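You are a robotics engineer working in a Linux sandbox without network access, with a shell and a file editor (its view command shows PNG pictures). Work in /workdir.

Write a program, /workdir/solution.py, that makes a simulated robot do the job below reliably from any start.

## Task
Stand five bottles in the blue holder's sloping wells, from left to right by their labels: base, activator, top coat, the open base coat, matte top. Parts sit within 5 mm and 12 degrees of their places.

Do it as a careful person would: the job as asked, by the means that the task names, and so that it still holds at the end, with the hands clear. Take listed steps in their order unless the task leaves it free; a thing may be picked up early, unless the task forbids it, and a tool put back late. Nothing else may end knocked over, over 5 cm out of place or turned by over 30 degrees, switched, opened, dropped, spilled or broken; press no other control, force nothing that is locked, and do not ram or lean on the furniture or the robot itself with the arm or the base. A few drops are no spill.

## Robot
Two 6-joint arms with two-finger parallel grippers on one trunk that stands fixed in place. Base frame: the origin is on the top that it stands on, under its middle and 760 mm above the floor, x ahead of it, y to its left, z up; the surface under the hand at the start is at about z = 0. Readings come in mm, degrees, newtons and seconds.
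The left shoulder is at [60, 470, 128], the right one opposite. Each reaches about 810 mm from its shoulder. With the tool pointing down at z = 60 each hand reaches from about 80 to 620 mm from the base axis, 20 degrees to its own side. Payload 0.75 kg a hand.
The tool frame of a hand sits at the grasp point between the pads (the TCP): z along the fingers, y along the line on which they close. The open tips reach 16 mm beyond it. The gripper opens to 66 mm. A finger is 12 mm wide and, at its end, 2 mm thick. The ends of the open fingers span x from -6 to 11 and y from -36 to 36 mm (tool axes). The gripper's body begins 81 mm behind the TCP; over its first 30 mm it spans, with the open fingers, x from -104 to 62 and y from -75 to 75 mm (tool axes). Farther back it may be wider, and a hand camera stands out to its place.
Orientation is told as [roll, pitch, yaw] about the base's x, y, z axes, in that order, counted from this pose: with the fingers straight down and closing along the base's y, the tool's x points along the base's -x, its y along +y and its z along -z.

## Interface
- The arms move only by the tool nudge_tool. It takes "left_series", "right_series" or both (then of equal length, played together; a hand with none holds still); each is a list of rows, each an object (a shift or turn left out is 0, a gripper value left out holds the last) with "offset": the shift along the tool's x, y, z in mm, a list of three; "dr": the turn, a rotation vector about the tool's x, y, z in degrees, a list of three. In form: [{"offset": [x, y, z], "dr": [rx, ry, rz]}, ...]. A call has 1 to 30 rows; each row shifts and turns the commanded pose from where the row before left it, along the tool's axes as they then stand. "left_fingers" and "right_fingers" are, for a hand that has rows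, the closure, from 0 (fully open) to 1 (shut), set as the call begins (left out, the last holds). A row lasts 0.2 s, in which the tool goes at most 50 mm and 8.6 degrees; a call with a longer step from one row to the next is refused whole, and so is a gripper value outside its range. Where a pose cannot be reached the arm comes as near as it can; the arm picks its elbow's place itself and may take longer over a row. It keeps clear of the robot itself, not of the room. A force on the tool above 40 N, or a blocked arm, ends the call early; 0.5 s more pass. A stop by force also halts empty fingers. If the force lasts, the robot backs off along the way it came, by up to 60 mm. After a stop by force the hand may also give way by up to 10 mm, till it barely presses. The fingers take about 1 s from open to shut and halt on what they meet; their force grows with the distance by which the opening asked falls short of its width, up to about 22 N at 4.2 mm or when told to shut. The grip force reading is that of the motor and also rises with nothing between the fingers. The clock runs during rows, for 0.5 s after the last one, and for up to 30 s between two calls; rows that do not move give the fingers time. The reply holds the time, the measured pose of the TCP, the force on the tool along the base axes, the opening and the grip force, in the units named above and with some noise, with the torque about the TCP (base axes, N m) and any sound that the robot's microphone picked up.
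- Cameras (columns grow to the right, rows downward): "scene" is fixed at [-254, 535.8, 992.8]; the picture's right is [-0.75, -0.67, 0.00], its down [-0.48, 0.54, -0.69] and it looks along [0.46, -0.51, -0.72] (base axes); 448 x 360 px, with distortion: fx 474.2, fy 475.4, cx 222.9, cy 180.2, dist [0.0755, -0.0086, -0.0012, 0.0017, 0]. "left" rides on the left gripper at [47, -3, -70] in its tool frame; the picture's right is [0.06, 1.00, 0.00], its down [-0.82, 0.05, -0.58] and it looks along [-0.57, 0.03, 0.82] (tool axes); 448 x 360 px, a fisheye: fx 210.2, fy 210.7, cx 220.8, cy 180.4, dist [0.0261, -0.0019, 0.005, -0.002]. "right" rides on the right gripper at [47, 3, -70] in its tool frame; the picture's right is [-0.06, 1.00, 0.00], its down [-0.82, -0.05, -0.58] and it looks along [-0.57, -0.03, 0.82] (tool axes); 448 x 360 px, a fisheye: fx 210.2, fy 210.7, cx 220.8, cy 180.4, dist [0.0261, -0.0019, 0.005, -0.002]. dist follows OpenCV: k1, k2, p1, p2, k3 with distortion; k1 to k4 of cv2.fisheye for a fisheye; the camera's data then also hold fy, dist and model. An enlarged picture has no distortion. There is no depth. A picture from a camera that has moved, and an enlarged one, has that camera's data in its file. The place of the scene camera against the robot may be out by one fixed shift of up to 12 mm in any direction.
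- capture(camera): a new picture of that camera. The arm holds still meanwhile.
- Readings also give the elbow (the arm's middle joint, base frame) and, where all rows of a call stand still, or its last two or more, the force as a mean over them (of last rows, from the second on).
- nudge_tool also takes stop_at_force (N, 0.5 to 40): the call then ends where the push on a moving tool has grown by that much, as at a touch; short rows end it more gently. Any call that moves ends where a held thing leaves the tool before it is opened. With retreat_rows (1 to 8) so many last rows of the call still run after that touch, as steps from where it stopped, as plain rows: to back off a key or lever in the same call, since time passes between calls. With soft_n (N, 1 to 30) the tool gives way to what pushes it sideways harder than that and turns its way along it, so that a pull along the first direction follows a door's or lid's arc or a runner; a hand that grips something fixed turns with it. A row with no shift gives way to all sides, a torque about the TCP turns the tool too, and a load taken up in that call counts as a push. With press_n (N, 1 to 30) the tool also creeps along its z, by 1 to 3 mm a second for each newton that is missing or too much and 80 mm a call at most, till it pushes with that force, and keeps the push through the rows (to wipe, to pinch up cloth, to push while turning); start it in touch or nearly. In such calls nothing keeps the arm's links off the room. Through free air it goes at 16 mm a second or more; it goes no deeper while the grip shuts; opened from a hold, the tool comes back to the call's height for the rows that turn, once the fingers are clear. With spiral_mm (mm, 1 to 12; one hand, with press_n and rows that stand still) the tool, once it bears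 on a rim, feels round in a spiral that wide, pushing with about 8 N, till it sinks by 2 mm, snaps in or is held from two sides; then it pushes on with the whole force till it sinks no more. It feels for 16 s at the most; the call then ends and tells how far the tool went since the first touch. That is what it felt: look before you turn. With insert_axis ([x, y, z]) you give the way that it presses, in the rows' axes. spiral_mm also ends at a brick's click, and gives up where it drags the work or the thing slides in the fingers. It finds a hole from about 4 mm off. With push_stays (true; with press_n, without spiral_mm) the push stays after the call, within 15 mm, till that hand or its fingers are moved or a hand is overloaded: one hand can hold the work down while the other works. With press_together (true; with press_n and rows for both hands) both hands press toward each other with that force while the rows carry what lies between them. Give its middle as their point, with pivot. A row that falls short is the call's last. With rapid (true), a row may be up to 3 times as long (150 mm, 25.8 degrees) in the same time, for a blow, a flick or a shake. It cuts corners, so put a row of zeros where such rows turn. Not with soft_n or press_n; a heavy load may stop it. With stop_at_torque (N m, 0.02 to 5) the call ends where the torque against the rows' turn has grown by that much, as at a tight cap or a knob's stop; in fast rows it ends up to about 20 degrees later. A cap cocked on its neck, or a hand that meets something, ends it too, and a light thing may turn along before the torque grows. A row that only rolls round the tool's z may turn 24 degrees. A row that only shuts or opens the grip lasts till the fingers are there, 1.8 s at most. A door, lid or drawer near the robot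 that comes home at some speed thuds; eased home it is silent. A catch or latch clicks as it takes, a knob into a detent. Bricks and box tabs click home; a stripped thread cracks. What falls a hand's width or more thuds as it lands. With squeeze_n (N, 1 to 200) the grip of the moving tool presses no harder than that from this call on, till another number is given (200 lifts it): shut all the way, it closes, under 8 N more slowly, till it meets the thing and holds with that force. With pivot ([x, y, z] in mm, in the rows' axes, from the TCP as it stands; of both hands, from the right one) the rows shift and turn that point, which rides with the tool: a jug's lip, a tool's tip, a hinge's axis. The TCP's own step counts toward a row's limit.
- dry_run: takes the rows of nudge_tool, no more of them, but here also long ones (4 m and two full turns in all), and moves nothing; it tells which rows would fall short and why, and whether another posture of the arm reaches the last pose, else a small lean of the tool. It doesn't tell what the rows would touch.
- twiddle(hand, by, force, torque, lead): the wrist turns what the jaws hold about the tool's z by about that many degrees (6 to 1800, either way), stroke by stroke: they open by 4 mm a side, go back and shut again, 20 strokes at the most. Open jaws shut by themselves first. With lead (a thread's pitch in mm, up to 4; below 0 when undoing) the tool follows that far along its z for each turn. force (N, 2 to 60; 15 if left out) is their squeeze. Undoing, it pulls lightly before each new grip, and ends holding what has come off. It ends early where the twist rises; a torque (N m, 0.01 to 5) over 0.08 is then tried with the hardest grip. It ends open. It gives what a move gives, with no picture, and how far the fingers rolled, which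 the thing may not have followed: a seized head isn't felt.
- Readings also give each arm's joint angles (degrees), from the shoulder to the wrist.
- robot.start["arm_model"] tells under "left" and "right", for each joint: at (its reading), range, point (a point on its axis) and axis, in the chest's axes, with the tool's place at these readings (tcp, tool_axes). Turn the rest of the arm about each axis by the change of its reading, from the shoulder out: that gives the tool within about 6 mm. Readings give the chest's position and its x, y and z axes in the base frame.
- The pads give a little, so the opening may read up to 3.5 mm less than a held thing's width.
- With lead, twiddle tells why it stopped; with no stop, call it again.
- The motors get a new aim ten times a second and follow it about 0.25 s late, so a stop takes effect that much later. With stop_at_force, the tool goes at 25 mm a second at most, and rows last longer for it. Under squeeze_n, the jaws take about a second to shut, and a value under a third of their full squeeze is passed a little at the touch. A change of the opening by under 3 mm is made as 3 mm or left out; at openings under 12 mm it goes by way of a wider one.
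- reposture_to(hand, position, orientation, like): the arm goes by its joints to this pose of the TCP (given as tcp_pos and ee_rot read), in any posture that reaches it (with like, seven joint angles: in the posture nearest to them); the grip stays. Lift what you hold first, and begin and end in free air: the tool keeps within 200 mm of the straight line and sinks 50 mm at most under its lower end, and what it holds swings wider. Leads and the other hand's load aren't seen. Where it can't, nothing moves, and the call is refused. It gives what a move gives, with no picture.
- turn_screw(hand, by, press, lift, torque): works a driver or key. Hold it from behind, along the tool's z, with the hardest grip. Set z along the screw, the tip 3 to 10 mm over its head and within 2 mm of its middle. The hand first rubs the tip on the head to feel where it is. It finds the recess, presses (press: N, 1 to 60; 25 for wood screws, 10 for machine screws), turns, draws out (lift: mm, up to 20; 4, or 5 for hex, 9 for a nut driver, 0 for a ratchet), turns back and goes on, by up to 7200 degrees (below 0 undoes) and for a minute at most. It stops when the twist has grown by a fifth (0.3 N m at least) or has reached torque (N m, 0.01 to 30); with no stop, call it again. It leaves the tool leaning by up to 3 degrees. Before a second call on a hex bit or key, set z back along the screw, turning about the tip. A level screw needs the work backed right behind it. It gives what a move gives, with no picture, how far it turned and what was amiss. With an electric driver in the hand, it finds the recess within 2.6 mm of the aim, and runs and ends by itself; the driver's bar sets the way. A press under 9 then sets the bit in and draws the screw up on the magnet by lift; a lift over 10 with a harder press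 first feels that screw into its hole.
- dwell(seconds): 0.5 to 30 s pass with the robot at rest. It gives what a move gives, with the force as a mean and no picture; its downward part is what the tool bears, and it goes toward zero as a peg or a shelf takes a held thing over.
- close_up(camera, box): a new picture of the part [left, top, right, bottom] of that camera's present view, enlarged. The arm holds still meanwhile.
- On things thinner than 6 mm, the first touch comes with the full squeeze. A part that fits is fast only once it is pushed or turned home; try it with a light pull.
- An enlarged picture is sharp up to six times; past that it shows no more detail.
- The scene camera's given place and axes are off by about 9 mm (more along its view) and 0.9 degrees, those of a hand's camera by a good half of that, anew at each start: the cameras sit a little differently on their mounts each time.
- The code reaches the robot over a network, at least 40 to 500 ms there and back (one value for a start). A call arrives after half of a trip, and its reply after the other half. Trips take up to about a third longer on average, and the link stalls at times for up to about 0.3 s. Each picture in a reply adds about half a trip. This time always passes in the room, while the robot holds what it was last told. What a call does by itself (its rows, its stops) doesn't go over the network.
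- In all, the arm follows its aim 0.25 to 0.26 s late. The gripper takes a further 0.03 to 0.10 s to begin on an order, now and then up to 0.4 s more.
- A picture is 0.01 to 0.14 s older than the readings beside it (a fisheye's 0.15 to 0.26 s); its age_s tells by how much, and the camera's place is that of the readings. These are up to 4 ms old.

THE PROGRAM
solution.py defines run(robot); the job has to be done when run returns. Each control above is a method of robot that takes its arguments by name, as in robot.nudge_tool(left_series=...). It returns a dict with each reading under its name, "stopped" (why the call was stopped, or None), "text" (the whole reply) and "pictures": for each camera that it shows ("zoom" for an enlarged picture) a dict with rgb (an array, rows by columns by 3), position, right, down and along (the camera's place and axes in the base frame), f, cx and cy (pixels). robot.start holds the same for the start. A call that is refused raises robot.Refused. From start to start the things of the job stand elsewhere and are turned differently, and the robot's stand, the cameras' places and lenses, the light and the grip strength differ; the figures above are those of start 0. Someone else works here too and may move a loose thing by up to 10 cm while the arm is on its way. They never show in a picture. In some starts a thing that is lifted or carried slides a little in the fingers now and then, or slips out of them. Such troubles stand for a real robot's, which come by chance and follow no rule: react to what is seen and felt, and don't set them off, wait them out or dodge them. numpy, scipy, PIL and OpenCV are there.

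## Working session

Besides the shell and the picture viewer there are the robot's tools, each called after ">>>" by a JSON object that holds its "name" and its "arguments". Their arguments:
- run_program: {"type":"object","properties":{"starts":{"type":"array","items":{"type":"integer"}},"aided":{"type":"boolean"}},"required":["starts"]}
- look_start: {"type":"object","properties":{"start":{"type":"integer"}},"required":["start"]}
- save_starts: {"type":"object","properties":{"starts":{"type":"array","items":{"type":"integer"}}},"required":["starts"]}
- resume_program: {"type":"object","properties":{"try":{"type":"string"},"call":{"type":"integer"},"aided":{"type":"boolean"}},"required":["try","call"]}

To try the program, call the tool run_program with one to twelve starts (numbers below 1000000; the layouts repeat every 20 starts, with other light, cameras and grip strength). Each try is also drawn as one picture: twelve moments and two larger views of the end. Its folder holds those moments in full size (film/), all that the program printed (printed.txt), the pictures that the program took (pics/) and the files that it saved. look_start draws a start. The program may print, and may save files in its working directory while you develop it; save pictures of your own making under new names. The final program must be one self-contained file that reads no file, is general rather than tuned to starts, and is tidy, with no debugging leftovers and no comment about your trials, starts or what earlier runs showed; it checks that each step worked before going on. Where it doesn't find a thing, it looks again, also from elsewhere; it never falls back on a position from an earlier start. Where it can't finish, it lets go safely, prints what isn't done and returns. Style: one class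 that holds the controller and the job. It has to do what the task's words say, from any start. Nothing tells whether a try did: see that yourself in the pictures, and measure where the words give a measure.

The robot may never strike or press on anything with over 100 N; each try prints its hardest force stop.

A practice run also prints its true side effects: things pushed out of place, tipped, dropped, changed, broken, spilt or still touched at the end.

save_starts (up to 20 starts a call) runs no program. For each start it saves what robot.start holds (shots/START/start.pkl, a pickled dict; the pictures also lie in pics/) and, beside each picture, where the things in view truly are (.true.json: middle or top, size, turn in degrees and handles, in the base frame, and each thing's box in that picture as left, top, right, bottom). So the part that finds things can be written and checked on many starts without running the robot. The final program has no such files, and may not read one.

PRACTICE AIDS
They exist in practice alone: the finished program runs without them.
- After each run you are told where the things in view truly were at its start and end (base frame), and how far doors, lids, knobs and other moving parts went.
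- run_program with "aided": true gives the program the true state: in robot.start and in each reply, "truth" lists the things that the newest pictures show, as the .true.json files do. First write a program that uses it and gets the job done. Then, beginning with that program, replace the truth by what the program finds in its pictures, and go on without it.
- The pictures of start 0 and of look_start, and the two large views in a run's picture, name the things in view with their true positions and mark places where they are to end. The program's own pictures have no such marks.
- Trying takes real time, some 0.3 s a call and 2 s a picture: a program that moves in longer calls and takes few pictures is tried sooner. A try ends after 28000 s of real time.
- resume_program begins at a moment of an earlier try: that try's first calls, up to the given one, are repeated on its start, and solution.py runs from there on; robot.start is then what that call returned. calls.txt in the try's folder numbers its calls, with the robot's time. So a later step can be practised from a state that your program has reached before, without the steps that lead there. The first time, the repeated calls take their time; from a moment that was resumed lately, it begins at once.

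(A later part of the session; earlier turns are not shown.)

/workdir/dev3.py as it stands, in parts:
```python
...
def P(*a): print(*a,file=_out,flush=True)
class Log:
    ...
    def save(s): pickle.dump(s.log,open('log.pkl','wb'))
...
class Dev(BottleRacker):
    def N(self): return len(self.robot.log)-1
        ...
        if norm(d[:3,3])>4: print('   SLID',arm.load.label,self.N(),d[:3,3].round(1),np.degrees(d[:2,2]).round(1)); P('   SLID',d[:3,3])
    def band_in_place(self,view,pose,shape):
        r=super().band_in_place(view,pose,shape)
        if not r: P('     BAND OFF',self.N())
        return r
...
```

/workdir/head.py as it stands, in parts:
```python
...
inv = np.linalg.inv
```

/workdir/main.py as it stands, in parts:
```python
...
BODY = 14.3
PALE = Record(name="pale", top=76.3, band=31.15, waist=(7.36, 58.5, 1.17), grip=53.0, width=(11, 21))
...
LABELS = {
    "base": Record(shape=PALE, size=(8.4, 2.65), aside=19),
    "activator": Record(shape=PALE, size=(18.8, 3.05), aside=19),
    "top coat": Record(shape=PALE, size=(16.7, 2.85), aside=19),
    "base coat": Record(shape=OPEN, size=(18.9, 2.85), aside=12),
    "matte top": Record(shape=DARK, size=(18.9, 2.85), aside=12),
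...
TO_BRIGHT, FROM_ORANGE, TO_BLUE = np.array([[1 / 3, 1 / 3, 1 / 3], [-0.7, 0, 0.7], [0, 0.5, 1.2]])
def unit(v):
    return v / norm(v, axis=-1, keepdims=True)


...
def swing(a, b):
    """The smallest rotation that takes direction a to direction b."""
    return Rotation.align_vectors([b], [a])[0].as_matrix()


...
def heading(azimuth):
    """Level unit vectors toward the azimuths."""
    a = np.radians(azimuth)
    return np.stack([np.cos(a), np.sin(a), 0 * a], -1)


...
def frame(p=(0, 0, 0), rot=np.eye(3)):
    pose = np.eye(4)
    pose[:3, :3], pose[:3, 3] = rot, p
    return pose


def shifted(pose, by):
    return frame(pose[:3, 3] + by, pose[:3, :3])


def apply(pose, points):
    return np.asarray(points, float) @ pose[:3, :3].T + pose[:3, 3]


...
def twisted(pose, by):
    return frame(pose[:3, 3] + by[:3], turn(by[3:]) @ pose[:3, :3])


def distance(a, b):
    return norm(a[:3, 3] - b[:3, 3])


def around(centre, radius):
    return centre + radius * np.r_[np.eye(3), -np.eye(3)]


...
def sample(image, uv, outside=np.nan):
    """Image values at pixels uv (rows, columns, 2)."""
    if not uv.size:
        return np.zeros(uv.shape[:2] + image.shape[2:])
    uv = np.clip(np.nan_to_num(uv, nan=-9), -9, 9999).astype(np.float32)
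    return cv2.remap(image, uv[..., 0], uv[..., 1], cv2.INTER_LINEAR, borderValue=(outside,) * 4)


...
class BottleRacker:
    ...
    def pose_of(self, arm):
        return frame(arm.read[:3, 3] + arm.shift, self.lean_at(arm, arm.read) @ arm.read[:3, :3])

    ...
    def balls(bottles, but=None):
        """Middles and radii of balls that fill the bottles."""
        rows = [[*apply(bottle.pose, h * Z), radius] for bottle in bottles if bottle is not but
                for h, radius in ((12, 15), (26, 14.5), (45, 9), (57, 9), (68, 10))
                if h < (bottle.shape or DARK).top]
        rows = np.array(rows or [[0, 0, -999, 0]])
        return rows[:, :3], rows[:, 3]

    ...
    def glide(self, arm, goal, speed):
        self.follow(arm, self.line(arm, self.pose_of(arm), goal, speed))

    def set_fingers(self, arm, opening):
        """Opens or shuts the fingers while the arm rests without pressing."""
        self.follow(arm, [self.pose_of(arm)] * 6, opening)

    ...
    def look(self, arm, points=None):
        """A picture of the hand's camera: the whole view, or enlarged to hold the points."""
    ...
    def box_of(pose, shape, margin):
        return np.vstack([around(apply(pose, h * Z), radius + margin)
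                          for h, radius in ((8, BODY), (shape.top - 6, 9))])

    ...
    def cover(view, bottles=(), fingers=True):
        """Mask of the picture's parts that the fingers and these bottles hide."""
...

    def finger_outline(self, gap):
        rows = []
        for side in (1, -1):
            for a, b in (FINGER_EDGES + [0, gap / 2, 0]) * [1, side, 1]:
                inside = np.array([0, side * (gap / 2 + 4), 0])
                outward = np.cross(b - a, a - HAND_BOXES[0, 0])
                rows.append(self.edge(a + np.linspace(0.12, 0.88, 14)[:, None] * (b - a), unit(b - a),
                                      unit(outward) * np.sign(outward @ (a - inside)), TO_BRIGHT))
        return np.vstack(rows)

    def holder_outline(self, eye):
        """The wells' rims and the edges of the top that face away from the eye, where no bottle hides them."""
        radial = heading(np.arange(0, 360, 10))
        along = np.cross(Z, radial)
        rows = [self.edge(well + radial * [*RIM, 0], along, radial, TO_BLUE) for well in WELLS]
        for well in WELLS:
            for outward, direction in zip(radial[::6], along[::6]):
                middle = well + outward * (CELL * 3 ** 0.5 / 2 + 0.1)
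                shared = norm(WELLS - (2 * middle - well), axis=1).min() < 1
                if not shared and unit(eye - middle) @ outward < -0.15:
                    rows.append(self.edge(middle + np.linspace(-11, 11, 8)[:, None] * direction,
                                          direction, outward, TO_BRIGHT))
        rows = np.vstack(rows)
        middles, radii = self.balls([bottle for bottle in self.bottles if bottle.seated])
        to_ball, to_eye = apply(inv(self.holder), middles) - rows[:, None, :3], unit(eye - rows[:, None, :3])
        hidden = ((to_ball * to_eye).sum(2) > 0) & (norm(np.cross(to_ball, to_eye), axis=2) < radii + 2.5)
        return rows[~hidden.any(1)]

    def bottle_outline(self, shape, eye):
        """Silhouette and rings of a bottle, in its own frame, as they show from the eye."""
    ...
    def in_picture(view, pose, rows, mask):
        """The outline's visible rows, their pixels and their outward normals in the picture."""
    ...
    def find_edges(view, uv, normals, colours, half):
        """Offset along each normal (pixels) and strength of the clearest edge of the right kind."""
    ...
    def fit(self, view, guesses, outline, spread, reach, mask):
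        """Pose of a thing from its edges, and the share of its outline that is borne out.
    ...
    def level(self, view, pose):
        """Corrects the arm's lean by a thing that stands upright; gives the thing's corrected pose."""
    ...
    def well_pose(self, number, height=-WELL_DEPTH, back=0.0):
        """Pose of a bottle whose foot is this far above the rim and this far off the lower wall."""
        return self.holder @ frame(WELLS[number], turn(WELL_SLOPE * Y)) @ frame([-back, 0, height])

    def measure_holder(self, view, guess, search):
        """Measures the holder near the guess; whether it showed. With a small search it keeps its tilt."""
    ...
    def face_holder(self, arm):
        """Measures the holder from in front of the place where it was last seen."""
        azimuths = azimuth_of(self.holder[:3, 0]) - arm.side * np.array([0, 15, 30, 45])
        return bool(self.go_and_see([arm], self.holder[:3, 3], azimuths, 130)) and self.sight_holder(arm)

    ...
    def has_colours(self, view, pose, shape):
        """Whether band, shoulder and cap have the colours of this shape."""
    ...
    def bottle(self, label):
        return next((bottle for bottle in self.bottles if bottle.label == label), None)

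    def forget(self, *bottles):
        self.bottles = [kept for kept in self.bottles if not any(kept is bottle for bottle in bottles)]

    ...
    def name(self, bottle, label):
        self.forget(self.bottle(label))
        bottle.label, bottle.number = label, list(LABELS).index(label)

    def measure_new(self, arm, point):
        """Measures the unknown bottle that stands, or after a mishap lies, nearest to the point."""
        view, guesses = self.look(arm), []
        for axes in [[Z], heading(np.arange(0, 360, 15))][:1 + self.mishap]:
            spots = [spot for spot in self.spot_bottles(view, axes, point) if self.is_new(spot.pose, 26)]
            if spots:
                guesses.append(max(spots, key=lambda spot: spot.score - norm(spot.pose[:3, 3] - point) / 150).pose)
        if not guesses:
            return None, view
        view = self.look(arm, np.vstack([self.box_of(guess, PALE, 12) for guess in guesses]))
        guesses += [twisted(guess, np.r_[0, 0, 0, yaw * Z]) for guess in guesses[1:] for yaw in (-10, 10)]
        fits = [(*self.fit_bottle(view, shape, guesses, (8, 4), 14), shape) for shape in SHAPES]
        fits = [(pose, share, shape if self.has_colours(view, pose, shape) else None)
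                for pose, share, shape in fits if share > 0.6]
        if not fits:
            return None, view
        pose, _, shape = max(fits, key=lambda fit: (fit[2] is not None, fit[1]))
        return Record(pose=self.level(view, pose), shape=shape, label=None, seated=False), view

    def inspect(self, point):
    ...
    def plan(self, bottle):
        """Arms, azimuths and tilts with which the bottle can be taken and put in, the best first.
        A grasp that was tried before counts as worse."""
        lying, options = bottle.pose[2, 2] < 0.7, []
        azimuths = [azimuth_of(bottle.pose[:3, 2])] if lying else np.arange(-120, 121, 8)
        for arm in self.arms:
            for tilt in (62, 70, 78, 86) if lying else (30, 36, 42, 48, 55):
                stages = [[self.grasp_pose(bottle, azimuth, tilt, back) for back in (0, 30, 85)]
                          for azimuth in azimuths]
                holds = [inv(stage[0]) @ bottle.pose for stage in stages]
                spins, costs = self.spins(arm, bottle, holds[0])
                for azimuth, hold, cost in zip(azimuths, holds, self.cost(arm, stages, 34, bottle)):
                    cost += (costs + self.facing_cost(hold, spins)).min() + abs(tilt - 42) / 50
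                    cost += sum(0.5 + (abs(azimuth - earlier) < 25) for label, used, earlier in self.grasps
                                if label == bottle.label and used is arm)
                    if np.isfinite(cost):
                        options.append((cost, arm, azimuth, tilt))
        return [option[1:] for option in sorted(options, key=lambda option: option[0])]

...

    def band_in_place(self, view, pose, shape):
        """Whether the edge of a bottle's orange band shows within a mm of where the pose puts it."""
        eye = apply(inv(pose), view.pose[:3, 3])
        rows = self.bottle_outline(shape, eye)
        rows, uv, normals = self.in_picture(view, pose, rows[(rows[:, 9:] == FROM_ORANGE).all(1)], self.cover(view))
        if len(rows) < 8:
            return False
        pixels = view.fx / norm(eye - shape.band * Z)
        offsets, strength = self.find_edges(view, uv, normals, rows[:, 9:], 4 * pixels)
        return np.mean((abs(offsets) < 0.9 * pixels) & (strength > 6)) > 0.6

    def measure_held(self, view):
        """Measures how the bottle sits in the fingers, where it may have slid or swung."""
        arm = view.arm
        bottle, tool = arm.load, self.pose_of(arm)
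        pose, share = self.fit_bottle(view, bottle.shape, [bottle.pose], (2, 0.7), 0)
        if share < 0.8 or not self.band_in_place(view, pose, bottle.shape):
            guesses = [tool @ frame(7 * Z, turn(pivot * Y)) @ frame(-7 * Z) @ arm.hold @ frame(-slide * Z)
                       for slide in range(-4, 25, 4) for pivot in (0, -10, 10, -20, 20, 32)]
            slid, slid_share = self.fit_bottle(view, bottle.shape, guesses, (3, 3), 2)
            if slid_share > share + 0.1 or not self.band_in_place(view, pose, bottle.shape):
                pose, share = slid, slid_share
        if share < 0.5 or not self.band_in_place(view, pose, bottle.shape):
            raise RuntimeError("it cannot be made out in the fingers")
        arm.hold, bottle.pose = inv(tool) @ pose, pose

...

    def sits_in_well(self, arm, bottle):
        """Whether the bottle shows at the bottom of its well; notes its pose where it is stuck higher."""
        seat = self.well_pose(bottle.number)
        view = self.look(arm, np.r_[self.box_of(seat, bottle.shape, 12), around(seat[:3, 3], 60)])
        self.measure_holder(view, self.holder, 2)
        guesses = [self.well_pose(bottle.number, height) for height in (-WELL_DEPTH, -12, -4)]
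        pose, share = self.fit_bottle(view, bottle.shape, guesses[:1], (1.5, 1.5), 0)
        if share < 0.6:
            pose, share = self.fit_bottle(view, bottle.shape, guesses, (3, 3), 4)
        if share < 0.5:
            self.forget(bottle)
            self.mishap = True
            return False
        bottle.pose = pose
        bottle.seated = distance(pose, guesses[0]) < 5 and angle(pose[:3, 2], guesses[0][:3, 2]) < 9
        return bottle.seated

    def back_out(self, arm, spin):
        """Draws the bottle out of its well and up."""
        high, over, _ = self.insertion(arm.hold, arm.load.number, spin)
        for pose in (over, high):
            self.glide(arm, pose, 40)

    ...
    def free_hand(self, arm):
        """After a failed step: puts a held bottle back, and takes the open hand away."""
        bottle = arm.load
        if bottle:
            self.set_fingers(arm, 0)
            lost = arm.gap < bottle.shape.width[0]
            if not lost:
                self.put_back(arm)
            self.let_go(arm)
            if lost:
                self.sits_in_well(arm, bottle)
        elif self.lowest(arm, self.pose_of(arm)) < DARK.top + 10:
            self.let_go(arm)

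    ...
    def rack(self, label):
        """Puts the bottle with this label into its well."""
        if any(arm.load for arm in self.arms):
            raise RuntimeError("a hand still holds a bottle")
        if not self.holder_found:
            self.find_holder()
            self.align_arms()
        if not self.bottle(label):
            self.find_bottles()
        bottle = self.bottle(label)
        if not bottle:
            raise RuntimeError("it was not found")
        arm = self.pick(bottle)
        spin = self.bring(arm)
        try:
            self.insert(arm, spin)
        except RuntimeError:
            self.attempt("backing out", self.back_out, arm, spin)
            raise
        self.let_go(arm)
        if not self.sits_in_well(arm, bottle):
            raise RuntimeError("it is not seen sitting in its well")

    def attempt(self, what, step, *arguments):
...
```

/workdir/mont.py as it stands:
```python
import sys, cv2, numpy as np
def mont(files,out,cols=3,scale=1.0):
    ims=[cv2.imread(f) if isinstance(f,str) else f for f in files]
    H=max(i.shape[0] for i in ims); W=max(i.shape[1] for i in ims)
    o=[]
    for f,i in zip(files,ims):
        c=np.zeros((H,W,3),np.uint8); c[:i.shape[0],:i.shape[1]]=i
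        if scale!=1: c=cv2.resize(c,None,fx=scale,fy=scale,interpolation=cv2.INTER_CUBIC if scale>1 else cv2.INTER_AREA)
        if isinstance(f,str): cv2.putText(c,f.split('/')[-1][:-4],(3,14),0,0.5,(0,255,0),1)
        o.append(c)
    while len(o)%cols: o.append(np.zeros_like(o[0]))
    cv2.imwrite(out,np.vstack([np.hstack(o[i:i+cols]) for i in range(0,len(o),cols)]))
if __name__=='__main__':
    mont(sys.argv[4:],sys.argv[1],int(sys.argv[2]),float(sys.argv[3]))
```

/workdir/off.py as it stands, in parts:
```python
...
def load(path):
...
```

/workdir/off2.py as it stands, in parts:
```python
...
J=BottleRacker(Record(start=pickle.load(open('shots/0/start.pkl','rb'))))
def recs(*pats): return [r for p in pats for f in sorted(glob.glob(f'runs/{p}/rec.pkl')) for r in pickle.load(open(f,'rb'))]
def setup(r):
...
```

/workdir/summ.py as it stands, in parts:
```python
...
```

```bash
cd /workdir && python3 - <<'E'
s=open('main.py').read()
def rep(a,b,n=1):
    global s
    assert s.count(a)==n,(s.count(a),a)
    s=s.replace(a,b)
rep('''        fits = [(pose, share, shape if self.has_colours(view, pose, shape) else None)
                for pose, share, shape in fits if share > 0.6]
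        if not fits:
            return None, view
        pose, _, shape = max(fits, key=lambda fit: (fit[2] is not None, fit[1]))
        return Record(pose=self.level(view, pose), shape=shape, label=None, seated=False), view
''','''        pose, share, shape = max(fits, key=lambda fit: fit[1])
        if share < 0.6:
            return None, view
        if share < 0.76 or not self.has_colours(view, pose, shape):
            shape = None
        return Record(pose=self.level(view, pose), shape=shape, label=None, seated=False), view
''')
rep('''        """Measures the unknown bottle that stands, or after a mishap lies, nearest to the point."""''',
'''        """Measures the unknown bottle that stands, or after a mishap lies, nearest to the point.
        It gets no shape if it is none of the five."""''')
rep('''        rows = np.vstack(rows)
        middles, radii = self.balls([bottle for bottle in self.bottles if bottle.seated])
        to_ball, to_eye = apply(inv(self.holder), middles) - rows[:, None, :3], unit(eye - rows[:, None, :3])
        hidden = ((to_ball * to_eye).sum(2) > 0) & (norm(np.cross(to_ball, to_eye), axis=2) < radii + 2.5)
        return rows[~hidden.any(1)]
''','''        return self.unhidden(np.vstack(rows), self.holder, eye)
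''')
rep('''    def finger_outline(self, gap):''','''    def unhidden(self, rows, pose, eye):
        """The rows of a thing at this pose that no seated bottle hides from the eye (in the thing's frame)."""
        middles, radii = self.balls([bottle for bottle in self.bottles if bottle.seated])
        to_ball, to_eye = apply(inv(pose), middles) - rows[:, None, :3], unit(eye - rows[:, None, :3])
        hidden = ((to_ball * to_eye).sum(2) > 0) & (norm(np.cross(to_ball, to_eye), axis=2) < radii + 2.5)
        return rows[~hidden.any(1)]

    def finger_outline(self, gap):''')
a=s.index("    def band_in_place("); b=s.index("    def measure_held(")
s=s[:a]+'''    def band_in_place(self, view, pose, shape, slack=0.9):
        """Whether the edge of a bottle's orange band shows within the slack of where the pose puts it."""
        eye = apply(inv(pose), view.pose[:3, 3])
        rows = self.bottle_outline(shape, eye)
        rows = self.unhidden(rows[(rows[:, 9:] == FROM_ORANGE).all(1)], pose, eye)
        rows, uv, normals = self.in_picture(view, pose, rows, self.cover(view))
        if len(rows) < 5:
            return False
        pixels = view.fx / norm(eye - shape.band * Z)
        offsets, strength = self.find_edges(view, uv, normals, rows[:, 9:], (3 + slack) * pixels)
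        inside = sample(view.rgb, (uv + (offsets[:, None] - 0.5 * pixels) * normals)[None])[0]
        return np.mean((abs(offsets) < slack * pixels) & (strength > 6) & (inside[:, 0] > 1.15 * inside[:, 2])) > 0.6

'''+s[b:]
a=s.index("    def sits_in_well("); b=s.index("    def back_out(")
s=s[:a]+'''    def shows_in_well(self, arm, bottle):
        seat = self.well_pose(bottle.number)
        view = self.look(arm, np.r_[self.box_of(seat, bottle.shape, 12), around(seat[:3, 3], 60)])
        self.measure_holder(view, self.holder, 2)
        bottle.pose = self.well_pose(bottle.number)
        return self.band_in_place(view, bottle.pose, bottle.shape, 4)

    def check_seat(self, arm, bottle):
        """Looks, if need be from a second place, whether the bottle sits in its well; forgets it if not."""
        bottle.seated = self.shows_in_well(arm, bottle) or (self.face_holder(arm) and self.shows_in_well(arm, bottle))
        if not bottle.seated:
            self.forget(bottle)
            self.mishap = True
            raise RuntimeError(f"{bottle.label} is not in its well")

'''+s[b:]
rep("                self.sits_in_well(arm, bottle)\n","                self.check_seat(arm, bottle)\n")
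rep('''        if not self.sits_in_well(arm, bottle):
            raise RuntimeError("it is not seen sitting in its well")
''','''        self.check_seat(arm, bottle)
''')
rep("cost += sum(0.5 + (abs(azimuth - earlier) < 25) for","cost += sum(0.5 + 0.2 * (abs(azimuth - earlier) < 12) for")
open('main.py','w').write(s)
d=open('dev3.py').read()
d=d.replace("def band_in_place(self,view,pose,shape):\n        r=super().band_in_place(view,pose,shape)","def band_in_place(self,view,pose,shape,slack=.9):\n        r=super().band_in_place(view,pose,shape,slack)")
open('dev3.py','w').write(d)
E
cat > t24.py <<'E'
exec(open('off2.py').read())
A=recs('015*')
J.level=lambda v,p:p
import types
src=open('main.py').read()
def share(view,pose,shape,slack):
    self=J
    eye = apply(inv(pose), view.pose[:3, 3])
    rows = self.bottle_outline(shape, eye)
    rows = self.unhidden(rows[(rows[:, 9:] == FROM_ORANGE).all(1)], pose, eye)
    rows, uv, normals = self.in_picture(view, pose, rows, self.cover(view))
    if len(rows) < 5: return 0,0,0,len(rows),0
    pixels = view.fx / norm(eye - shape.band * Z)
    offsets, strength = self.find_edges(view, uv, normals, rows[:, 9:], (3 + slack) * pixels)
    inside = sample(view.rgb, (uv + (offsets[:, None] - 0.5 * pixels) * normals)[None])[0]
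    a=(abs(offsets) < slack * pixels) & (strength > 6)
    return a.mean(), (a&(inside[:, 0] > 1.15 * inside[:, 2])).mean(), np.median(inside[:,0]/inside[:,2]),len(rows),np.median(offsets)/pixels
pos=[];neg=[];held=[];front=[]
for r in A:
    v=None
    if r.by=='sits_in_well':
        v=setup(r); J.measure_holder(v,r.holder,2)
        b=min([b for b in J.bottles if not b.seated and b.label],key=lambda b:distance(b.pose,J.well_pose(b.number)))
        pos.append(share(v,J.well_pose(b.number),b.shape,4))
    if r.by=='look_at_load' and r.by2=='insert':
        v=setup(r); b=v.arm.load; held.append(share(v,v.tool@v.arm.hold,b.shape,.9))
    if r.by=='sight_holder' and r.by2=='face_holder' and r.pic.get('model')!='fisheye':
        v=setup(r); 
        if not J.measure_holder(v,r.holder,25): continue
        seated=[b for b in J.bottles if b.seated]
        for n,l in enumerate(LABELS):
            me=[b for b in seated if b.number==n]
            for b in me: b.seated=False
            (front if me else neg).append(share(v,J.well_pose(n),LABELS[l].shape,4))
            for b in me: b.seated=True
for n,a in (('seated',pos),('front',front),('empty',neg),('held',held)):
    print(n,len(a)); print(np.percentile(a,[0,2,10,50,90,100],axis=0).T)
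E
python3 t24.py
```

```text
seated 49
[[ 0.91  0.91  1.    1.    1.    1.  ]
 [ 0.91  0.91  1.    1.    1.    1.  ]
 [ 1.85  2.    2.08  2.39  2.69  3.17]
 [22.   22.   22.   22.   22.   22.  ]
 [-0.34 -0.25 -0.1   0.35  0.85  1.11]]
front 28
[[ 0.83  0.85  0.91  0.95  1.    1.  ]
 [ 0.83  0.85  0.91  0.95  1.    1.  ]
 [ 1.58  1.59  1.62  1.88  2.55  2.92]
 [12.   17.4  22.   22.   22.   22.  ]
 [-0.12 -0.06  0.12  0.77  1.05  1.11]]
empty 172
[[ 0.09  0.29  0.5   0.82  0.91  1.  ]
 [ 0.    0.    0.    0.    0.08  0.68]
 [ 0.35  0.37  0.39  0.42  0.48  2.68]
 [22.   22.   22.   22.   22.   22.  ]
 [-2.76 -2.02 -1.53  0.65  2.61  4.31]]
held 305
[[ 0.95  0.95  1.    1.    1.    1.  ]
 [ 0.95  0.95  1.    1.    1.    1.  ]
 [ 1.97  2.16  2.28  2.61  2.87  3.35]
 [22.   22.   22.   22.   22.   22.  ]
 [-0.2  -0.18 -0.11 -0.02  0.04  0.09]]
```

```bash
cd /workdir && cat > trouble.py <<'E'

# ---- simulated troubles
class Trouble(Dev):
    done=set()
    def once(s,k):
        if k in s.done: return False
        s.done.add(k); P('  TROUBLE',k,s.N()); print('trouble',k,s.N()); return True
    def bring(s,arm):
        if arm.load.label=='base' and s.once('upright drop'):
            s.set_fingers(arm,30); s.set_fingers(arm,0)
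        if arm.load.label=='matte top' and s.once('tilted drop'):
            p=s.pose_of(arm); s.glide(arm,twisted(shifted(p,-20*Z),np.r_[0,0,0,0,-32,0]),40); s.set_fingers(arm,30); s.glide(arm,s.pose_of(arm)@frame(-50*Z),80); s.set_fingers(arm,0)
        return super().bring(arm)
def run(robot):
    robot=Log(robot)
    try: Trouble(robot).run()
    finally: robot.save()
E
cat main.py dev3.py trouble.py > solution.py; cp solution.py sol17.py; python3 -c "import solution; print(solution.run)"
```

```text
<function run at 0x7f95909adc60>
```

>>> {"name": "run_program", "arguments": {"starts": [402,411]}}

```text
start 402: the program ran to its end; ended at 455 s after 377 calls; force stops 0; side effects: none; picture: runs/017_start402/film.png
truly, at the start (base frame, mm): dip base bottle middle [222.0, 105.0, 26.0], turned -60.0 degrees; activator bottle middle [211.0, -49.0, 26.0], turned -117.0 degrees; top coat bottle middle [313.0, 150.0, 26.0], turned -57.0 degrees; base coat gel bottle middle [283.0, -140.0, 26.0], turned -97.0 degrees; matte top coat bottle middle [212.0, 33.0, 26.0], turned -72.0 degrees; top coat brush cap middle [313.0, 150.0, 42.0], turned -57.0 degrees; lilac powder lid middle [325.0, 225.0, 28.0], turned -75.0 degrees; white powder lid middle [415.0, 235.0, 28.0], turned -65.0 degrees; green-stand nail tip middle [311.0, -246.0, 36.0], turned -20.0 degrees; activator brush cap middle [211.0, -49.0, 42.0], turned -117.0 degrees; base coat gel brush cap middle [349.0, -57.0, 9.0], turned 11.0 degrees; lilac powder jar middle [325.0, 225.0, 15.0], turned -75.0 degrees; white powder jar middle [415.0, 235.0, 15.0], turned -65.0 degrees; gold-stand nail tip middle [236.0, -216.0, 36.0], turned -28.0 degrees; teal marble ink brush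 cap middle [435.0, -265.0, 40.0], turned -115.0 degrees; dip base brush cap middle [222.0, 105.0, 42.0], turned -60.0 degrees
truly, at the end (base frame, mm): dip base bottle middle [404.0, 82.0, 35.0], turned -70.0 degrees; activator bottle middle [427.0, 41.0, 35.0], turned -104.0 degrees; top coat bottle middle [403.0, 0.0, 35.0], turned -92.0 degrees; base coat gel bottle middle [426.0, -40.0, 35.0], turned -86.0 degrees; matte top coat bottle middle [242.0, 32.0, 26.0], turned -74.0 degrees; blue-stand nail tip middle [246.0, -335.0, 36.0], turned 5.0 degrees; silver-stand nail tip middle [229.0, -275.0, 36.0], turned -10.0 degrees; black-stand nail tip middle [326.0, -310.0, 36.0], turned 10.0 degrees; blue tip stand middle [245.0, -335.0, 18.0], turned 5.0 degrees; emery board middle [215.0, 430.0, 2.0], turned -87.0 degrees; nail art brush middle [215.0, -456.0, 4.0], turned 86.0 degrees; silver tip stand middle [228.0, -275.0, 18.0], turned -10.0 degrees; buffing block middle [235.0, 265.0, 13.0], turned -102.0 degrees; dip tray middle [325.0, 325.0, 8.0], turned -10.0 degrees; green-stand nail tip middle [311.0, -246.0, 36.0], turned -20.0 degrees; black tip stand middle [325.0, -310.0, 18.0], turned 10.0 degrees
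truly, parts that move: sanding bit turns from 0 (shut) to 360 (open) degrees: 0 at the start, 0 to 0 on the way, 0 at the end
trouble upright drop 67
base: it has slipped out of the fingers
    at call 71
letting go: base is not in its well
    at call 80
   SLID activator 140 [  3.7   1.8 -21. ] [-4.4 -2.5]
backing out: the right arm cannot reach along its way
    at call 145
activator: the right arm cannot reach along its way
    at call 145
   SLID base coat 230 [ 0.2  0.6 -6.7] [0. 0.]
   SLID base coat 233 [ 2.4  1.1 -4.3] [-2.1 -1. ]
base coat: its well cannot be made out
    at call 238
trouble tilted drop 305
matte top: the right arm was stopped: it fell short
    at call 308
letting go: the right arm was stopped: it fell short
    at call 311
matte top: no hand can take it to its well
    at call 323
letting go: the right arm was stopped: it fell short
    at call 325
matte top: no hand can take it to its well
    at call 337
letting go: the right arm was stopped: it fell short
    at call 339
matte top: no hand can take it to its well
    at call 351
matte top: no hand can take it to its well
    at call 363
matte top: no hand can take it to its well
    at call 375
Not in their wells: matte top

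start 411: the program ran to its end; ended at 380 s after 301 calls; force stops 0; side effects: none; picture: runs/017_start411/film.png
truly, at the start (base frame, mm): dip base bottle middle [238.0, 37.0, 26.0], turned -18.0 degrees; activator bottle middle [223.0, -117.0, 26.0], turned -97.0 degrees; top coat bottle middle [310.0, 89.0, 26.0], turned -60.0 degrees; base coat gel bottle middle [266.0, -194.0, 26.0], turned -99.0 degrees; matte top coat bottle middle [207.0, -47.0, 26.0], turned -48.0 degrees; top coat brush cap middle [310.0, 89.0, 42.0], turned -60.0 degrees; green-stand nail tip middle [311.0, -295.0, 36.0], turned -20.0 degrees; dip base brush cap middle [238.0, 37.0, 42.0], turned -18.0 degrees; teal marble ink brush cap middle [435.0, -315.0, 40.0], turned -115.0 degrees; gold-stand nail tip middle [236.0, -266.0, 36.0], turned -28.0 degrees; lilac powder lid middle [325.0, 175.0, 28.0], turned -75.0 degrees; black-stand nail tip middle [326.0, -360.0, 36.0], turned 10.0 degrees; green tip stand middle [310.0, -295.0, 18.0], turned -20.0 degrees; silver-stand nail tip middle [229.0, -325.0, 36.0], turned -10.0 degrees; white powder lid middle [415.0, 185.0, 28.0], turned -65.0 degrees; lilac powder jar middle [325.0, 175.0, 15.0], turned -75.0 degrees
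truly, at the end (base frame, mm): dip base bottle middle [403.0, 33.0, 35.0], turned -127.0 degrees; activator bottle middle [426.0, -10.0, 35.0], turned -91.0 degrees; top coat bottle middle [402.0, -50.0, 35.0], turned -86.0 degrees; base coat gel bottle middle [425.0, -90.0, 35.0], turned -79.0 degrees; matte top coat bottle middle [402.0, -132.0, 35.0], turned -74.0 degrees; blue-stand nail tip middle [246.0, -385.0, 36.0], turned 5.0 degrees; silver-stand nail tip middle [229.0, -325.0, 36.0], turned -10.0 degrees; black-stand nail tip middle [326.0, -360.0, 36.0], turned 10.0 degrees; green-stand nail tip middle [311.0, -295.0, 36.0], turned -20.0 degrees; blue tip stand middle [245.0, -385.0, 18.0], turned 5.0 degrees; gold-stand nail tip middle [236.0, -266.0, 36.0], turned -28.0 degrees; silver tip stand middle [228.0, -325.0, 18.0], turned -10.0 degrees; sanding bit middle [315.0, 391.0, 23.0], turned to 0.0 degrees (shut 0.0, open 360.0); emery board middle [215.0, 380.0, 2.0], turned -87.0 degrees; black tip stand middle [325.0, -360.0, 18.0], turned 10.0 degrees; green tip stand middle [310.0, -295.0, 18.0], turned -20.0 degrees
truly, parts that move: sanding bit turns from 0 (shut) to 360 (open) degrees: 0 at the start, 0 to 0 on the way, 0 at the end; drill switch slides from 0 (shut) to 8 (open) mm: -0 at the start, -0 to -0 on the way, -0 at the end
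trouble upright drop 63
base: it has slipped out of the fingers
    at call 67
letting go: base is not in its well
    at call 76
trouble tilted drop 240
matte top: it has slipped out of the fingers
    at call 246
letting go: matte top is not in its well
    at call 255
All five bottles are in.
```

```bash
cd /workdir && python3 summ.py '017*'; sed -n '/== activator/,/== top coat/p' runs/017_start402/dev.txt | grep -v "colours\|read " | cut -c1-170 | sed -n 8,30p; echo ......; sed -n '/== base coat/,/FAILED base coat/p' runs/017_start402/dev.txt | grep -v "colours\|read " | cut -c1-170 | tail -16; echo .....; sed -n '/TROUBLE tilted/,$p' runs/017_start402/dev.txt | cut -c1-330 | head -36
```

```text
runs/017_start402
 bas@4 95 100 99 iiiiil16/42 **TROUBLE **FAILED71 70 **BAND75 100 98 **BAND80 **FAILED80 
 bas@80 il0/42 100(-30,-4,62) s-8 85(-1,-3,31) 81(-1,0,16) 85(-2,0,6) 90(-2,0,1) 88(1,1,-10) 91(0,0,-17) 78 
 act@124 r8/42 **SLID 92(-32,-3,49) s56 **FAILED145 **FAILED145 
 act@151 l-48/30 90(-28,3,66) s-32 90(0,-1,31) 88(-3,2,18) 83(-3,1,8) 84(-2,0,2) 71(-1,0,-9) 70(1,0,-15) 69 
 topc@184 r40/42 97(-36,-4,50) s8 86(-1,-2,33) 83(1,2,18) 81(-3,1,7) 83(-2,-1,2) 79(-1,0,-9) 75(0,0,-13) 77 
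 basc@217 r8/42 **SLID **BAND233 **SLID 93(-24,-2,50) s24 0(-2,1,34) **FAILED238 
 basc@245 92 99 98 r-56/42 88(-28,-9,54) s32 **BAND279 97(-3,-1,33) 100(-2,0,22) 87(-4,-1,3) 81(-4,1,0) 71(-2,0,-11) 65(0,1,-16) 66 
 matt@292 r16/42 **TROUBLE **FAILED308 **FAILED311 
 matt@311 r0/36 **DRY **DRY **DRY **DRY **DRY **DRY **DRY **DRY **DRY **DRY **DRY **DRY **FAILED323 **FAILED325 
 matt@325 r0/36 **DRY **DRY **DRY **DRY **DRY **DRY **DRY **DRY **DRY **DRY **DRY **DRY **FAILED337 **FAILED339 
 matt@339 r0/36 **DRY **DRY **DRY **DRY **DRY **DRY **DRY **DRY **DRY **DRY **DRY **DRY **FAILED351 
 matt@351 r0/36 **DRY **DRY **DRY **DRY **DRY **DRY **DRY **DRY **DRY **DRY **DRY **DRY **FAILED363 
 matt@363 r0/36 **DRY **DRY **DRY **DRY **DRY **DRY **DRY **DRY **DRY **DRY **DRY **DRY **FAILED375 
runs/017_start411
 bas@4 92 99 100 iiiiil32/42 **TROUBLE **FAILED67 20 **BAND71 100 98 **BAND76 **FAILED76 
 bas@76 ir120/42 94(-28,-9,52) s16 91(-4,1,29) 87(1,-1,9) 92(-3,-1,5) 93(-1,0,-2) 86(0,0,-10) 90(0,-1,-15) 80 
 act@131 r16/42 93(-32,-2,58) s24 82(-2,1,29) 75(0,-2,11) 76(-1,0,6) 74(-1,-1,1) 74(-1,-2,-9) 74(-1,0,-15) 65 
 topc@163 r24/42 98(-30,0,60) s0 88(0,1,36) 85(-3,0,18) 89(-3,1,7) 85(-2,0,1) 88(-2,0,-9) 83(0,0,-18) 83 
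 basc@195 r0/42 92(-30,-2,56) s24 88(-1,0,32) 78(-2,1,20) 76(-1,0,5) 75(-1,1,-2) 69(-1,-1,-12) 73(-2,0,-15) 72 
 matt@227 r24/42 **TROUBLE **FAILED246 25 **BAND250 99 98 **BAND255 **FAILED255 
 matt@255 ir8/42 97(-29,-4,58) s-8 85(-2,1,33) 82(-2,2,19) 84(-2,1,7) 85(-2,1,0) 83(0,1,-8) 83(0,2,-14) 74 
    glide 132 err [ 0.6 -2.2 -0.9 -0.4 -0.1 -0.2] F [-0.4, -2.3, 0.1] gap 34.0
     fit 133 pale 1 0.95 [-0.9  0.2 -0.  -0.   0.  -0. ] [215.7 -49.2   1.5] ax[0. 0. 1.]
    glide 134 err [ 1.1  1.5  1.9  0.3  0.1 -0.1] F [0.3, 0.2, 0.8] gap 34.0
     fit 135 pale 1 0.98 [-0.1 -0.  -0.1 -0.2 -0.1  0. ] [215.6 -49.2   1.4] ax[-0.  0.  1.]
    glide 136 err [-0.7 -0.1 -1.3  0.1  0.2  0.4] F [-0.3, -2.7, -0.5] gap 34.0
     fit 137 pale 1 0.93 [ 0.1  0.3 -0.1  0.1  0.4 -0. ] [215.6 -48.7   1.3] ax[ 0.01 -0.    1.  ]
    glide 139 err [ 0.   0.   7.5  0.9 -0.1  0.1] F [0.5, 1.2, -3.4] gap 15.6
     fit 140 pale 1 0.27 [ 1.2 -0.1 -2.5  0.  -0.1  0. ] [216.7 -50.1  36.4] ax[0.   0.02 1.  ]
     fit 140 pale 48 0.83 [  4.1  -0.2 -25.    0.5  -5.1   0.1] [219.5 -50.1  17.9] ax[-0.09  0.01  1.  ]
     hold [37.3  0.1 -1.   0.4 80.7]
   SLID [  3.7    1.84 -20.98]
   travel 143 right [456.3  36.6 167.7] ax[-0.    0.5  -0.86] True err [ 1.1 -2.4  1.1 -0.4 -0.1 -0.6] lean [-3.66  0.46]
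     holderfit 145 0.92 [ 6.   2.9  6.9 -0.7 -0.   1.1] [415.9   3.8  35.8] REL [-31.6  -3.   49.1] [ 0.1 -1.3]
  insert spin 56
  FAILED backing out 145
  FAILED activator 145
   travel 148 right [214.9 -48.6 107.1] ax[ 0.6   0.06 -0.79] True err [ 2.6  0.4 -1.  -0.3 -0.1 -0.3] lean [-3.18 -0.09]
    glide 149 err [-1.1 -0.3 -0.2 -0.1  0.3  0.1] F [0.4, 0.5, 1.2] gap 15.6
    glide 151 err [-1.   1.6  2.1  0.3 -0.  -0. ] F [0.2, 1.4, -1.8] gap 29.6
== activator 151
  plan activator [217.5 -48.3   1.6] ax[-0. -0.  1.] 93 [('left', -48, 30), ('left', -56, 30), ('left', -40, 30)] 0.7s
   travel 154 left [186.1 -14.4 134.2] ax[ 0.34 -0.37 -0.87] True err [-1.2 -0.8 -1.   0.2  0.4  0. ] lean [-0.94 -2.23]
     fit 155 pale 1 0.84 [-0.6 -5.2 -3.1  0.1 -0.3 -0. ] [216.9 -53.5  -1.6] ax[-0.01 -0.    1.  ]
......
   travel 368 right [136.3  35.7 133.8] ax[ 0.86 -0.08 -0.5 ] False err  lean [-1.62  1.4 ]
   DRY 369 right hand would fall short: row 4, 5, 6, 7, 8, 9, 10 (row 4: the arm would meet the robot's body; short by 13.0 mm and 7.0 degrees; another posture of the arm
   travel 369 right [137.5  42.  134.4] ax[ 0.85 -0.15 -0.51] False err  lean [-1.62  1.4 ]
   DRY 370 right hand would fall short: row 4, 5, 6, 7, 8, 9, 10, 11 (row 4: the arm would meet the robot's body; short by 10.0 mm and 6.0 degrees; another posture of the
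   travel 370 right [135.6  51.2 127.1] ax[ 0.87 -0.25 -0.43] False err  lean [-1.62  1.4 ]
   DRY 371 right hand would fall short: row 4, 5, 6, 7, 8, 9, 10, 11 (row 4: the arm would meet the robot's body; short by 9.0 mm and 6.0 degrees; another posture of the 
   travel 371 right [139.4  48.  135.4] ax[ 0.83 -0.21 -0.52] False err  lean [-1.62  1.4 ]
   DRY 372 right hand would fall short: row 3, 4, 5, 6, 7, 8, 9 (row 3: the arm would meet the robot's body; short by 7.0 mm and 2.0 degrees; no clear posture reaches the
   travel 372 right [128.6  37.6 116.3] ax[ 0.94 -0.1  -0.31] False err  lean [-1.62  1.4 ]
   DRY 373 right hand would fall short: row 3, 4, 5, 6, 7, 8 (row 3: the arm would meet the robot's body; short by 9.0 mm and 2.0 degrees; another posture of the arm reac
   travel 373 right [131.9  21.7 125.4] ax[ 0.91  0.07 -0.41] False err  lean [-1.62  1.4 ]
   DRY 374 right hand would fall short: row 3, 4, 5, 6, 7, 8 (row 3: the arm would meet the robot's body; short by 13.0 mm and 3.0 degrees; no clear posture reaches the l
   travel 374 right [128.   29.1 116.1] ax[ 0.95 -0.01 -0.31] False err  lean [-1.62  1.4 ]
   DRY 375 right hand would fall short: row 3, 4, 5, 6, 7, 8, 9, 10 (row 3: the arm would meet the robot's body; short by 4.0 mm and 2.0 degrees; another posture of the a
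   travel 375 right [130.2  46.1 117. ] ax[ 0.93 -0.19 -0.32] False err  lean [-1.62  1.4 ]
  FAILED matte top 375
.....
  TROUBLE tilted drop 305
    glide 306 err [-1.7  1.5  1.4  0.7 -1.6  0.4] F [0.3, -1.0, 0.3] gap 16.0
   TEXT 308 ["right hand out of reach, approached as far as the arm can: row 2 (row 2: the arm would meet the robot's body; short by 8.0 mm and 0.0 degrees)"]
  FAILED matte top 308
   TEXT 311 ["right hand out of reach, approached as far as the arm can: row 2 (row 2: the arm would meet the robot's body; short by 8.0 mm and 0.0 degrees)", 'the right forearm leant on something, up to 5 N']
  FAILED letting go 311
== matte top 311
  plan matte top [241.9  27.6  41.6] ax[-0.5   0.01  0.87] 71 [('right', 0, 36), ('right', -8, 36), ('right', -16, 36)] 0.7s
   DRY 312 right hand would fall short: row 4, 5, 6, 7, 8, 9 (row 4: the arm would meet the robot's body; short by 7.0 mm and 2.0 degrees; another posture of the arm reaches the last pose)
   travel 312 right [131.5  29.2 125.1] ax[ 0.91 -0.01 -0.41] False err  lean [-1.62  1.4 ]
   DRY 313 right hand would fall short: row 5, 6, 7, 8, 9, 10 (row 5: the arm would meet the robot's body; short by 28.0 mm and 9.0 degrees; another posture of the arm reaches the last pose)
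   travel 313 right [132.   36.7 125.2] ax[ 0.91 -0.09 -0.41] False err  lean [-1.62  1.4 ]
   DRY 314 right hand would fall short: row 5, 6, 7, 8, 9, 10, 11 (row 5: the arm would meet the robot's body; short by 18.0 mm and 7.0 degrees; another posture of the arm reaches the last pose)
   travel 314 right [133.4  44.1 125.9] ax[ 0.89 -0.17 -0.42] False err  lean [-1.62  1.4 ]
   DRY 315 right hand would fall short: row 4, 5, 6, 7, 8 (row 4: the arm would meet the robot's body; short by 6.0 mm and 2.0 degrees; another posture of the arm reaches the last pose)
   travel 315 right [135.9  29.3 133.6] ax[ 0.87 -0.01 -0.5 ] False err  lean [-1.62  1.4 ]
   DRY 316 right hand would fall short: row 5, 6, 7, 8, 9, 10 (row 5: the arm would meet the robot's body; short by 14.0 mm and 5.0 degrees; another posture of the arm reaches the last pose)
   travel 316 right [136.3  35.7 133.8] ax[ 0.86 -0.08 -0.5 ] False err  lean [-1.62  1.4 ]
   DRY 317 right hand would fall short: row 5, 6, 7, 8, 9, 10, 11 (row 5: the arm would meet the robot's body; short by 8.0 mm and 4.0 degrees; another posture of the arm reaches the last pose)
   travel 317 right [137.5  42.  134.4] ax[ 0.85 -0.15 -0.51] False err  lean [-1.62  1.4 ]
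   DRY 318 right hand would fall short: row 5, 6, 7, 8, 9, 10, 11, 12 (row 5: the arm would meet the robot's body; short by 6.0 mm and 3.0 degrees; another posture of the arm reaches the last pose)
   travel 318 right [135.6  51.2 127.1] ax[ 0.87 -0.25 -0.43] False err  lean [-1.62  1.4 ]
   DRY 319 right hand would fall short: row 5, 6, 7, 8, 9, 10, 11, 12 (row 5: the arm would meet the robot's body; short by 3.0 mm and 2.0 degrees; another posture of the arm reaches the last pose)
   travel 319 right [139.4  48.  135.4] ax[ 0.83 -0.21 -0.52] False err  lean [-1.62  1.4 ]
   DRY 320 right hand would fall short: row 5, 6, 7, 8, 9, 10 (row 5: the arm would meet the robot's body; short by 31.0 mm and 9.0 degrees; no clear posture reaches the last pose from here; it does with the tool turned by [-2.0, 12.0, -9.0] degrees about the base axes)
   travel 320 right [128.6  37.6 116.3] ax[ 0.94 -0.1  -0.31] False err  lean [-1.62  1.4 ]
   DRY 321 right hand would fall short: row 4, 5, 6, 7, 8, 9 (row 4: the arm would meet the robot's body; short by 4.0 mm and 0.0 degrees; another posture of the arm reaches the last pose)
   travel 321 right [131.9  21.7 125.4] ax[ 0.91  0.07 -0.41] False err  lean [-1.62  1.4 ]
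   DRY 322 right hand would fall short: row 5, 6, 7, 8, 9, 10 (row 5: the arm would meet the robot's body; short by 29.0 mm and 5.0 degrees; no clear posture reaches the last pose from here; it does with the tool turned by [-5.0, 1.0, -14.0] degrees about the base axes)
   travel 322 right [128.   29.1 116.1] ax[ 0.95 -0.01 -0.31] False err  lean [-1.62  1.4 ]
   DRY 323 right hand would fall short: row 5, 6, 7, 8, 9, 10, 11 (row 5: the arm would meet the robot's body; short by 20.0 mm and 8.0 degrees; another posture of the arm reaches the last pose)
   travel 323 right [130.2  46.1 117. ] ax[ 0.93 -0.19 -0.32] False err  lean [-1.62  1.4 ]
  FAILED matte top 323
   TEXT 325 ["right hand out of reach, approached as far as the arm can: row 1 (row 1: the arm would meet the robot's body; short by 3.0 mm and 0.0 degrees)", 'the right forearm leant on something, up to 4 N']
  FAILED letting go 325
== matte top 325
```

```bash
cd /workdir && python3 mont.py v/a.png 3 1 runs/017_start402/fit{230,233,236,238,279}.jpg runs/017_start402/fit140.jpg; grep -n -A14 "fit 230" runs/017_start402/dev.txt | cut -c1-170 | head -24; cat > t25.py <<'E'
exec(open('off2.py').read())
J.holder=frame([412,0,30])
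for p in ([230,100],[230,0],[300,-120],[330,80]):
  for n in (0,2,4):
    out=''
    for az in range(-180,180,30):
        ax=heading(az); b=Record(pose=frame(np.r_[p,BODY]-20*ax,swing(Z,ax)),shape=PALE,label='x',number=n,seated=False)
        J.bottles=[b]+[Record(pose=J.well_pose(k),shape=PALE,label=str(k),number=k,seated=True) for k in range(n)]
        P=J.plan(b); out+=' %4d:'%az+(''.join(sorted({a.name[0] for a,_,_ in P})) or '-').ljust(2)
    print(p,n,out)
print(J.arms[0].limits.T)
E
python3 t25.py
```

```text
266:     fit 230 open 1 0.52 [ 0.4  0.5  0.3  0.1 -0.  -0. ] [ 285.1 -139.    54.9] ax[-0.   -0.02  1.  ]
267:     fit 230 open 48 0.88 [  0.3   0.7 -10.7  -0.    0.    0. ] [ 285.  -138.9   47.9] ax[-0.   -0.01  1.  ]
268-     hold [41.8  0.  -4.9 -0.  60.4]
269-   SLID [ 0.19  0.57 -6.67]
270-   travel 232 right [446.9 -43.5 154.6] ax[ 0.25  0.26 -0.93] True err [-1.2 -0.   2.7  0.2 -0.3  0.2] lean [-2.06  1.15]
271-     BAND OFF 233
272-     fit 233 open 1 0.61 [ 0.6  0.8 -2.9 -0.2 -0.2  0.1] [426.7 -39.8  92.7] ax[ 0.42 -0.01  0.91]
273-     fit 233 open 48 0.91 [-1.4  1.3 -8.6  0.9 -2.1 -0.5] [426.4 -39.5  90.7] ax[ 0.39 -0.04  0.92]
274-     hold [39.5 -0.2 -4.9 -0.2 65. ]
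275-   SLID [ 2.45  1.05 -4.35]
276-     holderfit 234 0.93 [-0.1  2.3  1.8 -0.3  0.9  0. ] [418.2   4.8  34.6] REL [-24.3  -2.4  49.9] [-2.6 -1.4]
277-  insert spin 24
278-    glide 235 err [-0.3 -1.1 -0.5 -0.2  0.1  0.3] F [-3.4, -2.8, -1.7] gap 11.6
279-     holderfit 236 0.00 [-0.7  0.8  0.1  0.   0.   0. ] [418.2   4.8  34.6] REL [-2.2  1.2 33.7] [-0.  -0.3]
280-    glide 237 err [-0.7 -0.1  0.3  0.2  0.  -0.2] F [-3.7, -3.1, -1.2] gap 11.6
281-    glide 238 err [ 0.8 -0.6  8.3  0.3 -0.6 -0.3] F [0.5, 1.6, -1.7] gap 11.6
[230, 100] 0  -180:lr -150:lr -120:l   -90:lr  -60:lr  -30:lr    0:l    30:l    60:l    90:l   120:-   150:l 
[230, 100] 2  -180:lr -150:lr -120:l   -90:lr  -60:lr  -30:l     0:l    30:l    60:l    90:l   120:-   150:l 
[230, 100] 4  -180:lr -150:lr -120:l   -90:lr  -60:lr  -30:l     0:l    30:l    60:l    90:l   120:-   150:l 
[230, 0] 0  -180:lr -150:lr -120:l   -90:lr  -60:lr  -30:lr    0:lr   30:lr   60:lr   90:lr  120:r   150:lr
[230, 0] 2  -180:lr -150:lr -120:l   -90:lr  -60:lr  -30:lr    0:lr   30:lr   60:lr   90:lr  120:r   150:lr
[230, 0] 4  -180:lr -150:lr -120:l   -90:lr  -60:lr  -30:lr    0:lr   30:lr   60:lr   90:lr  120:r   150:lr
[300, -120] 0  -180:r  -150:r  -120:-   -90:r   -60:r   -30:r     0:r    30:r    60:lr   90:lr  120:r   150:lr
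[300, -120] 2  -180:r  -150:r  -120:-   -90:r   -60:r   -30:r     0:r    30:r    60:lr   90:lr  120:r   150:lr
[300, -120] 4  -180:r  -150:r  -120:-   -90:r   -60:r   -30:r     0:r    30:r    60:r    90:lr  120:r   150:lr
[330, 80] 0  -180:lr -150:lr -120:l   -90:lr  -60:lr  -30:l     0:l    30:l    60:l    90:l   120:-   150:l 
[330, 80] 2  -180:lr -150:lr -120:l   -90:lr  -60:lr  -30:-     0:l    30:-    60:l    90:l   120:-   150:l 
[330, 80] 4  -180:lr -150:lr -120:l   -90:lr  -60:l   -30:-     0:l    30:-    60:l    90:l   120:-   150:l 
[[-175. -104.    2. -175. -105. -175.]
 [ 175.   70.  178.  175.  126.  175.]][ WARN:0@0.011] global loadsave.cpp:275 findDecoder imread_('runs/017_start402/fit238.jpg'): can't open/read file: check file path/integrity
Traceback (most recent call last):
  File "/workdir/mont.py", line 14, in <module>
    mont(sys.argv[4:],sys.argv[1],int(sys.argv[2]),float(sys.argv[3]))
    ~~~~^^^^^^^^^^^^^^^^^^^^^^^^^^^^^^^^^^^^^^^^^^^^^^^^^^^^^^^^^^^^^^
  File "/workdir/mont.py", line 4, in mont
    H=max(i.shape[0] for i in ims); W=max(i.shape[1] for i in ims)
  File "/workdir/mont.py", line 4, in <genexpr>
    H=max(i.shape[0] for i in ims); W=max(i.shape[1] for i in ims)
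          ^^^^^^^
AttributeError: 'NoneType' object has no attribute 'shape'
```

View /workdir/v/a.png

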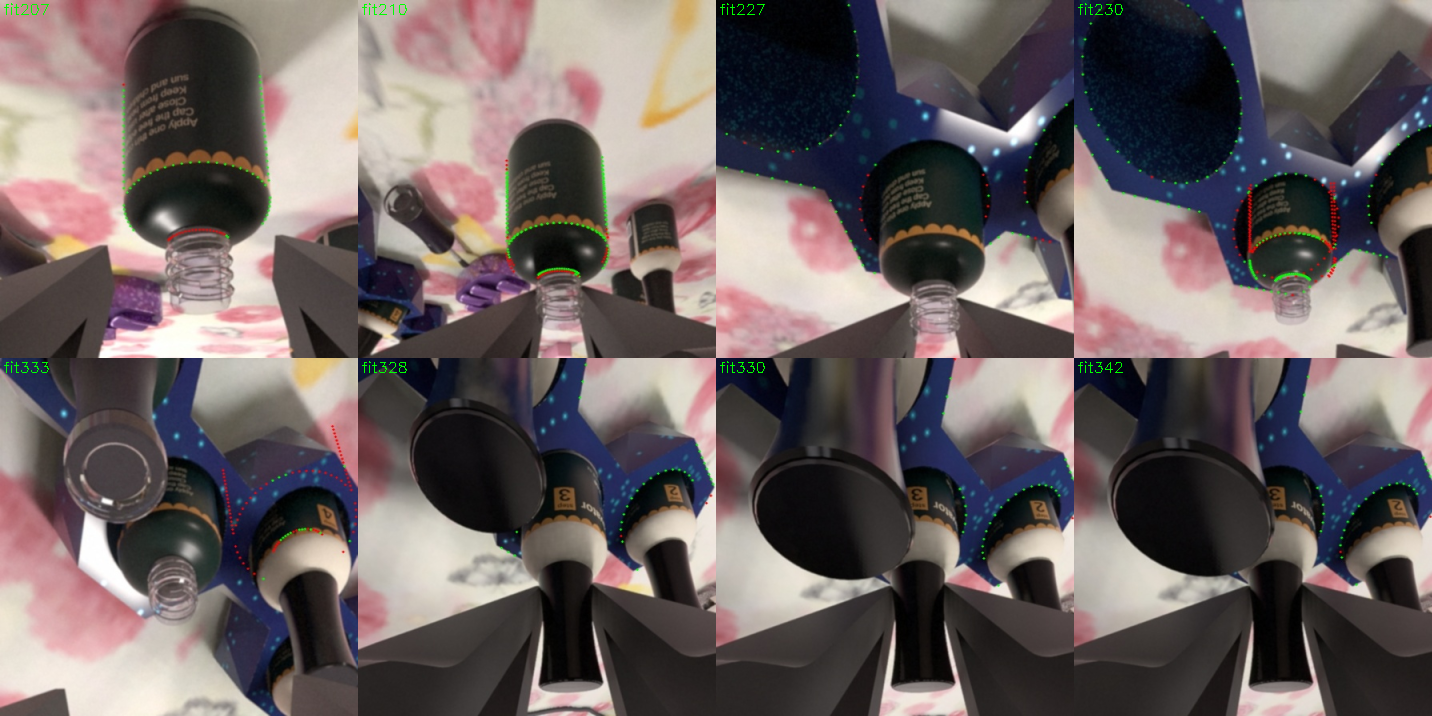

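```bash
cd /workdir && python3 mont.py v/b.png 3 1 runs/017_start402/fit{230,233,234,236,279,140}.jpg && echo ok
```

```text
ok
```

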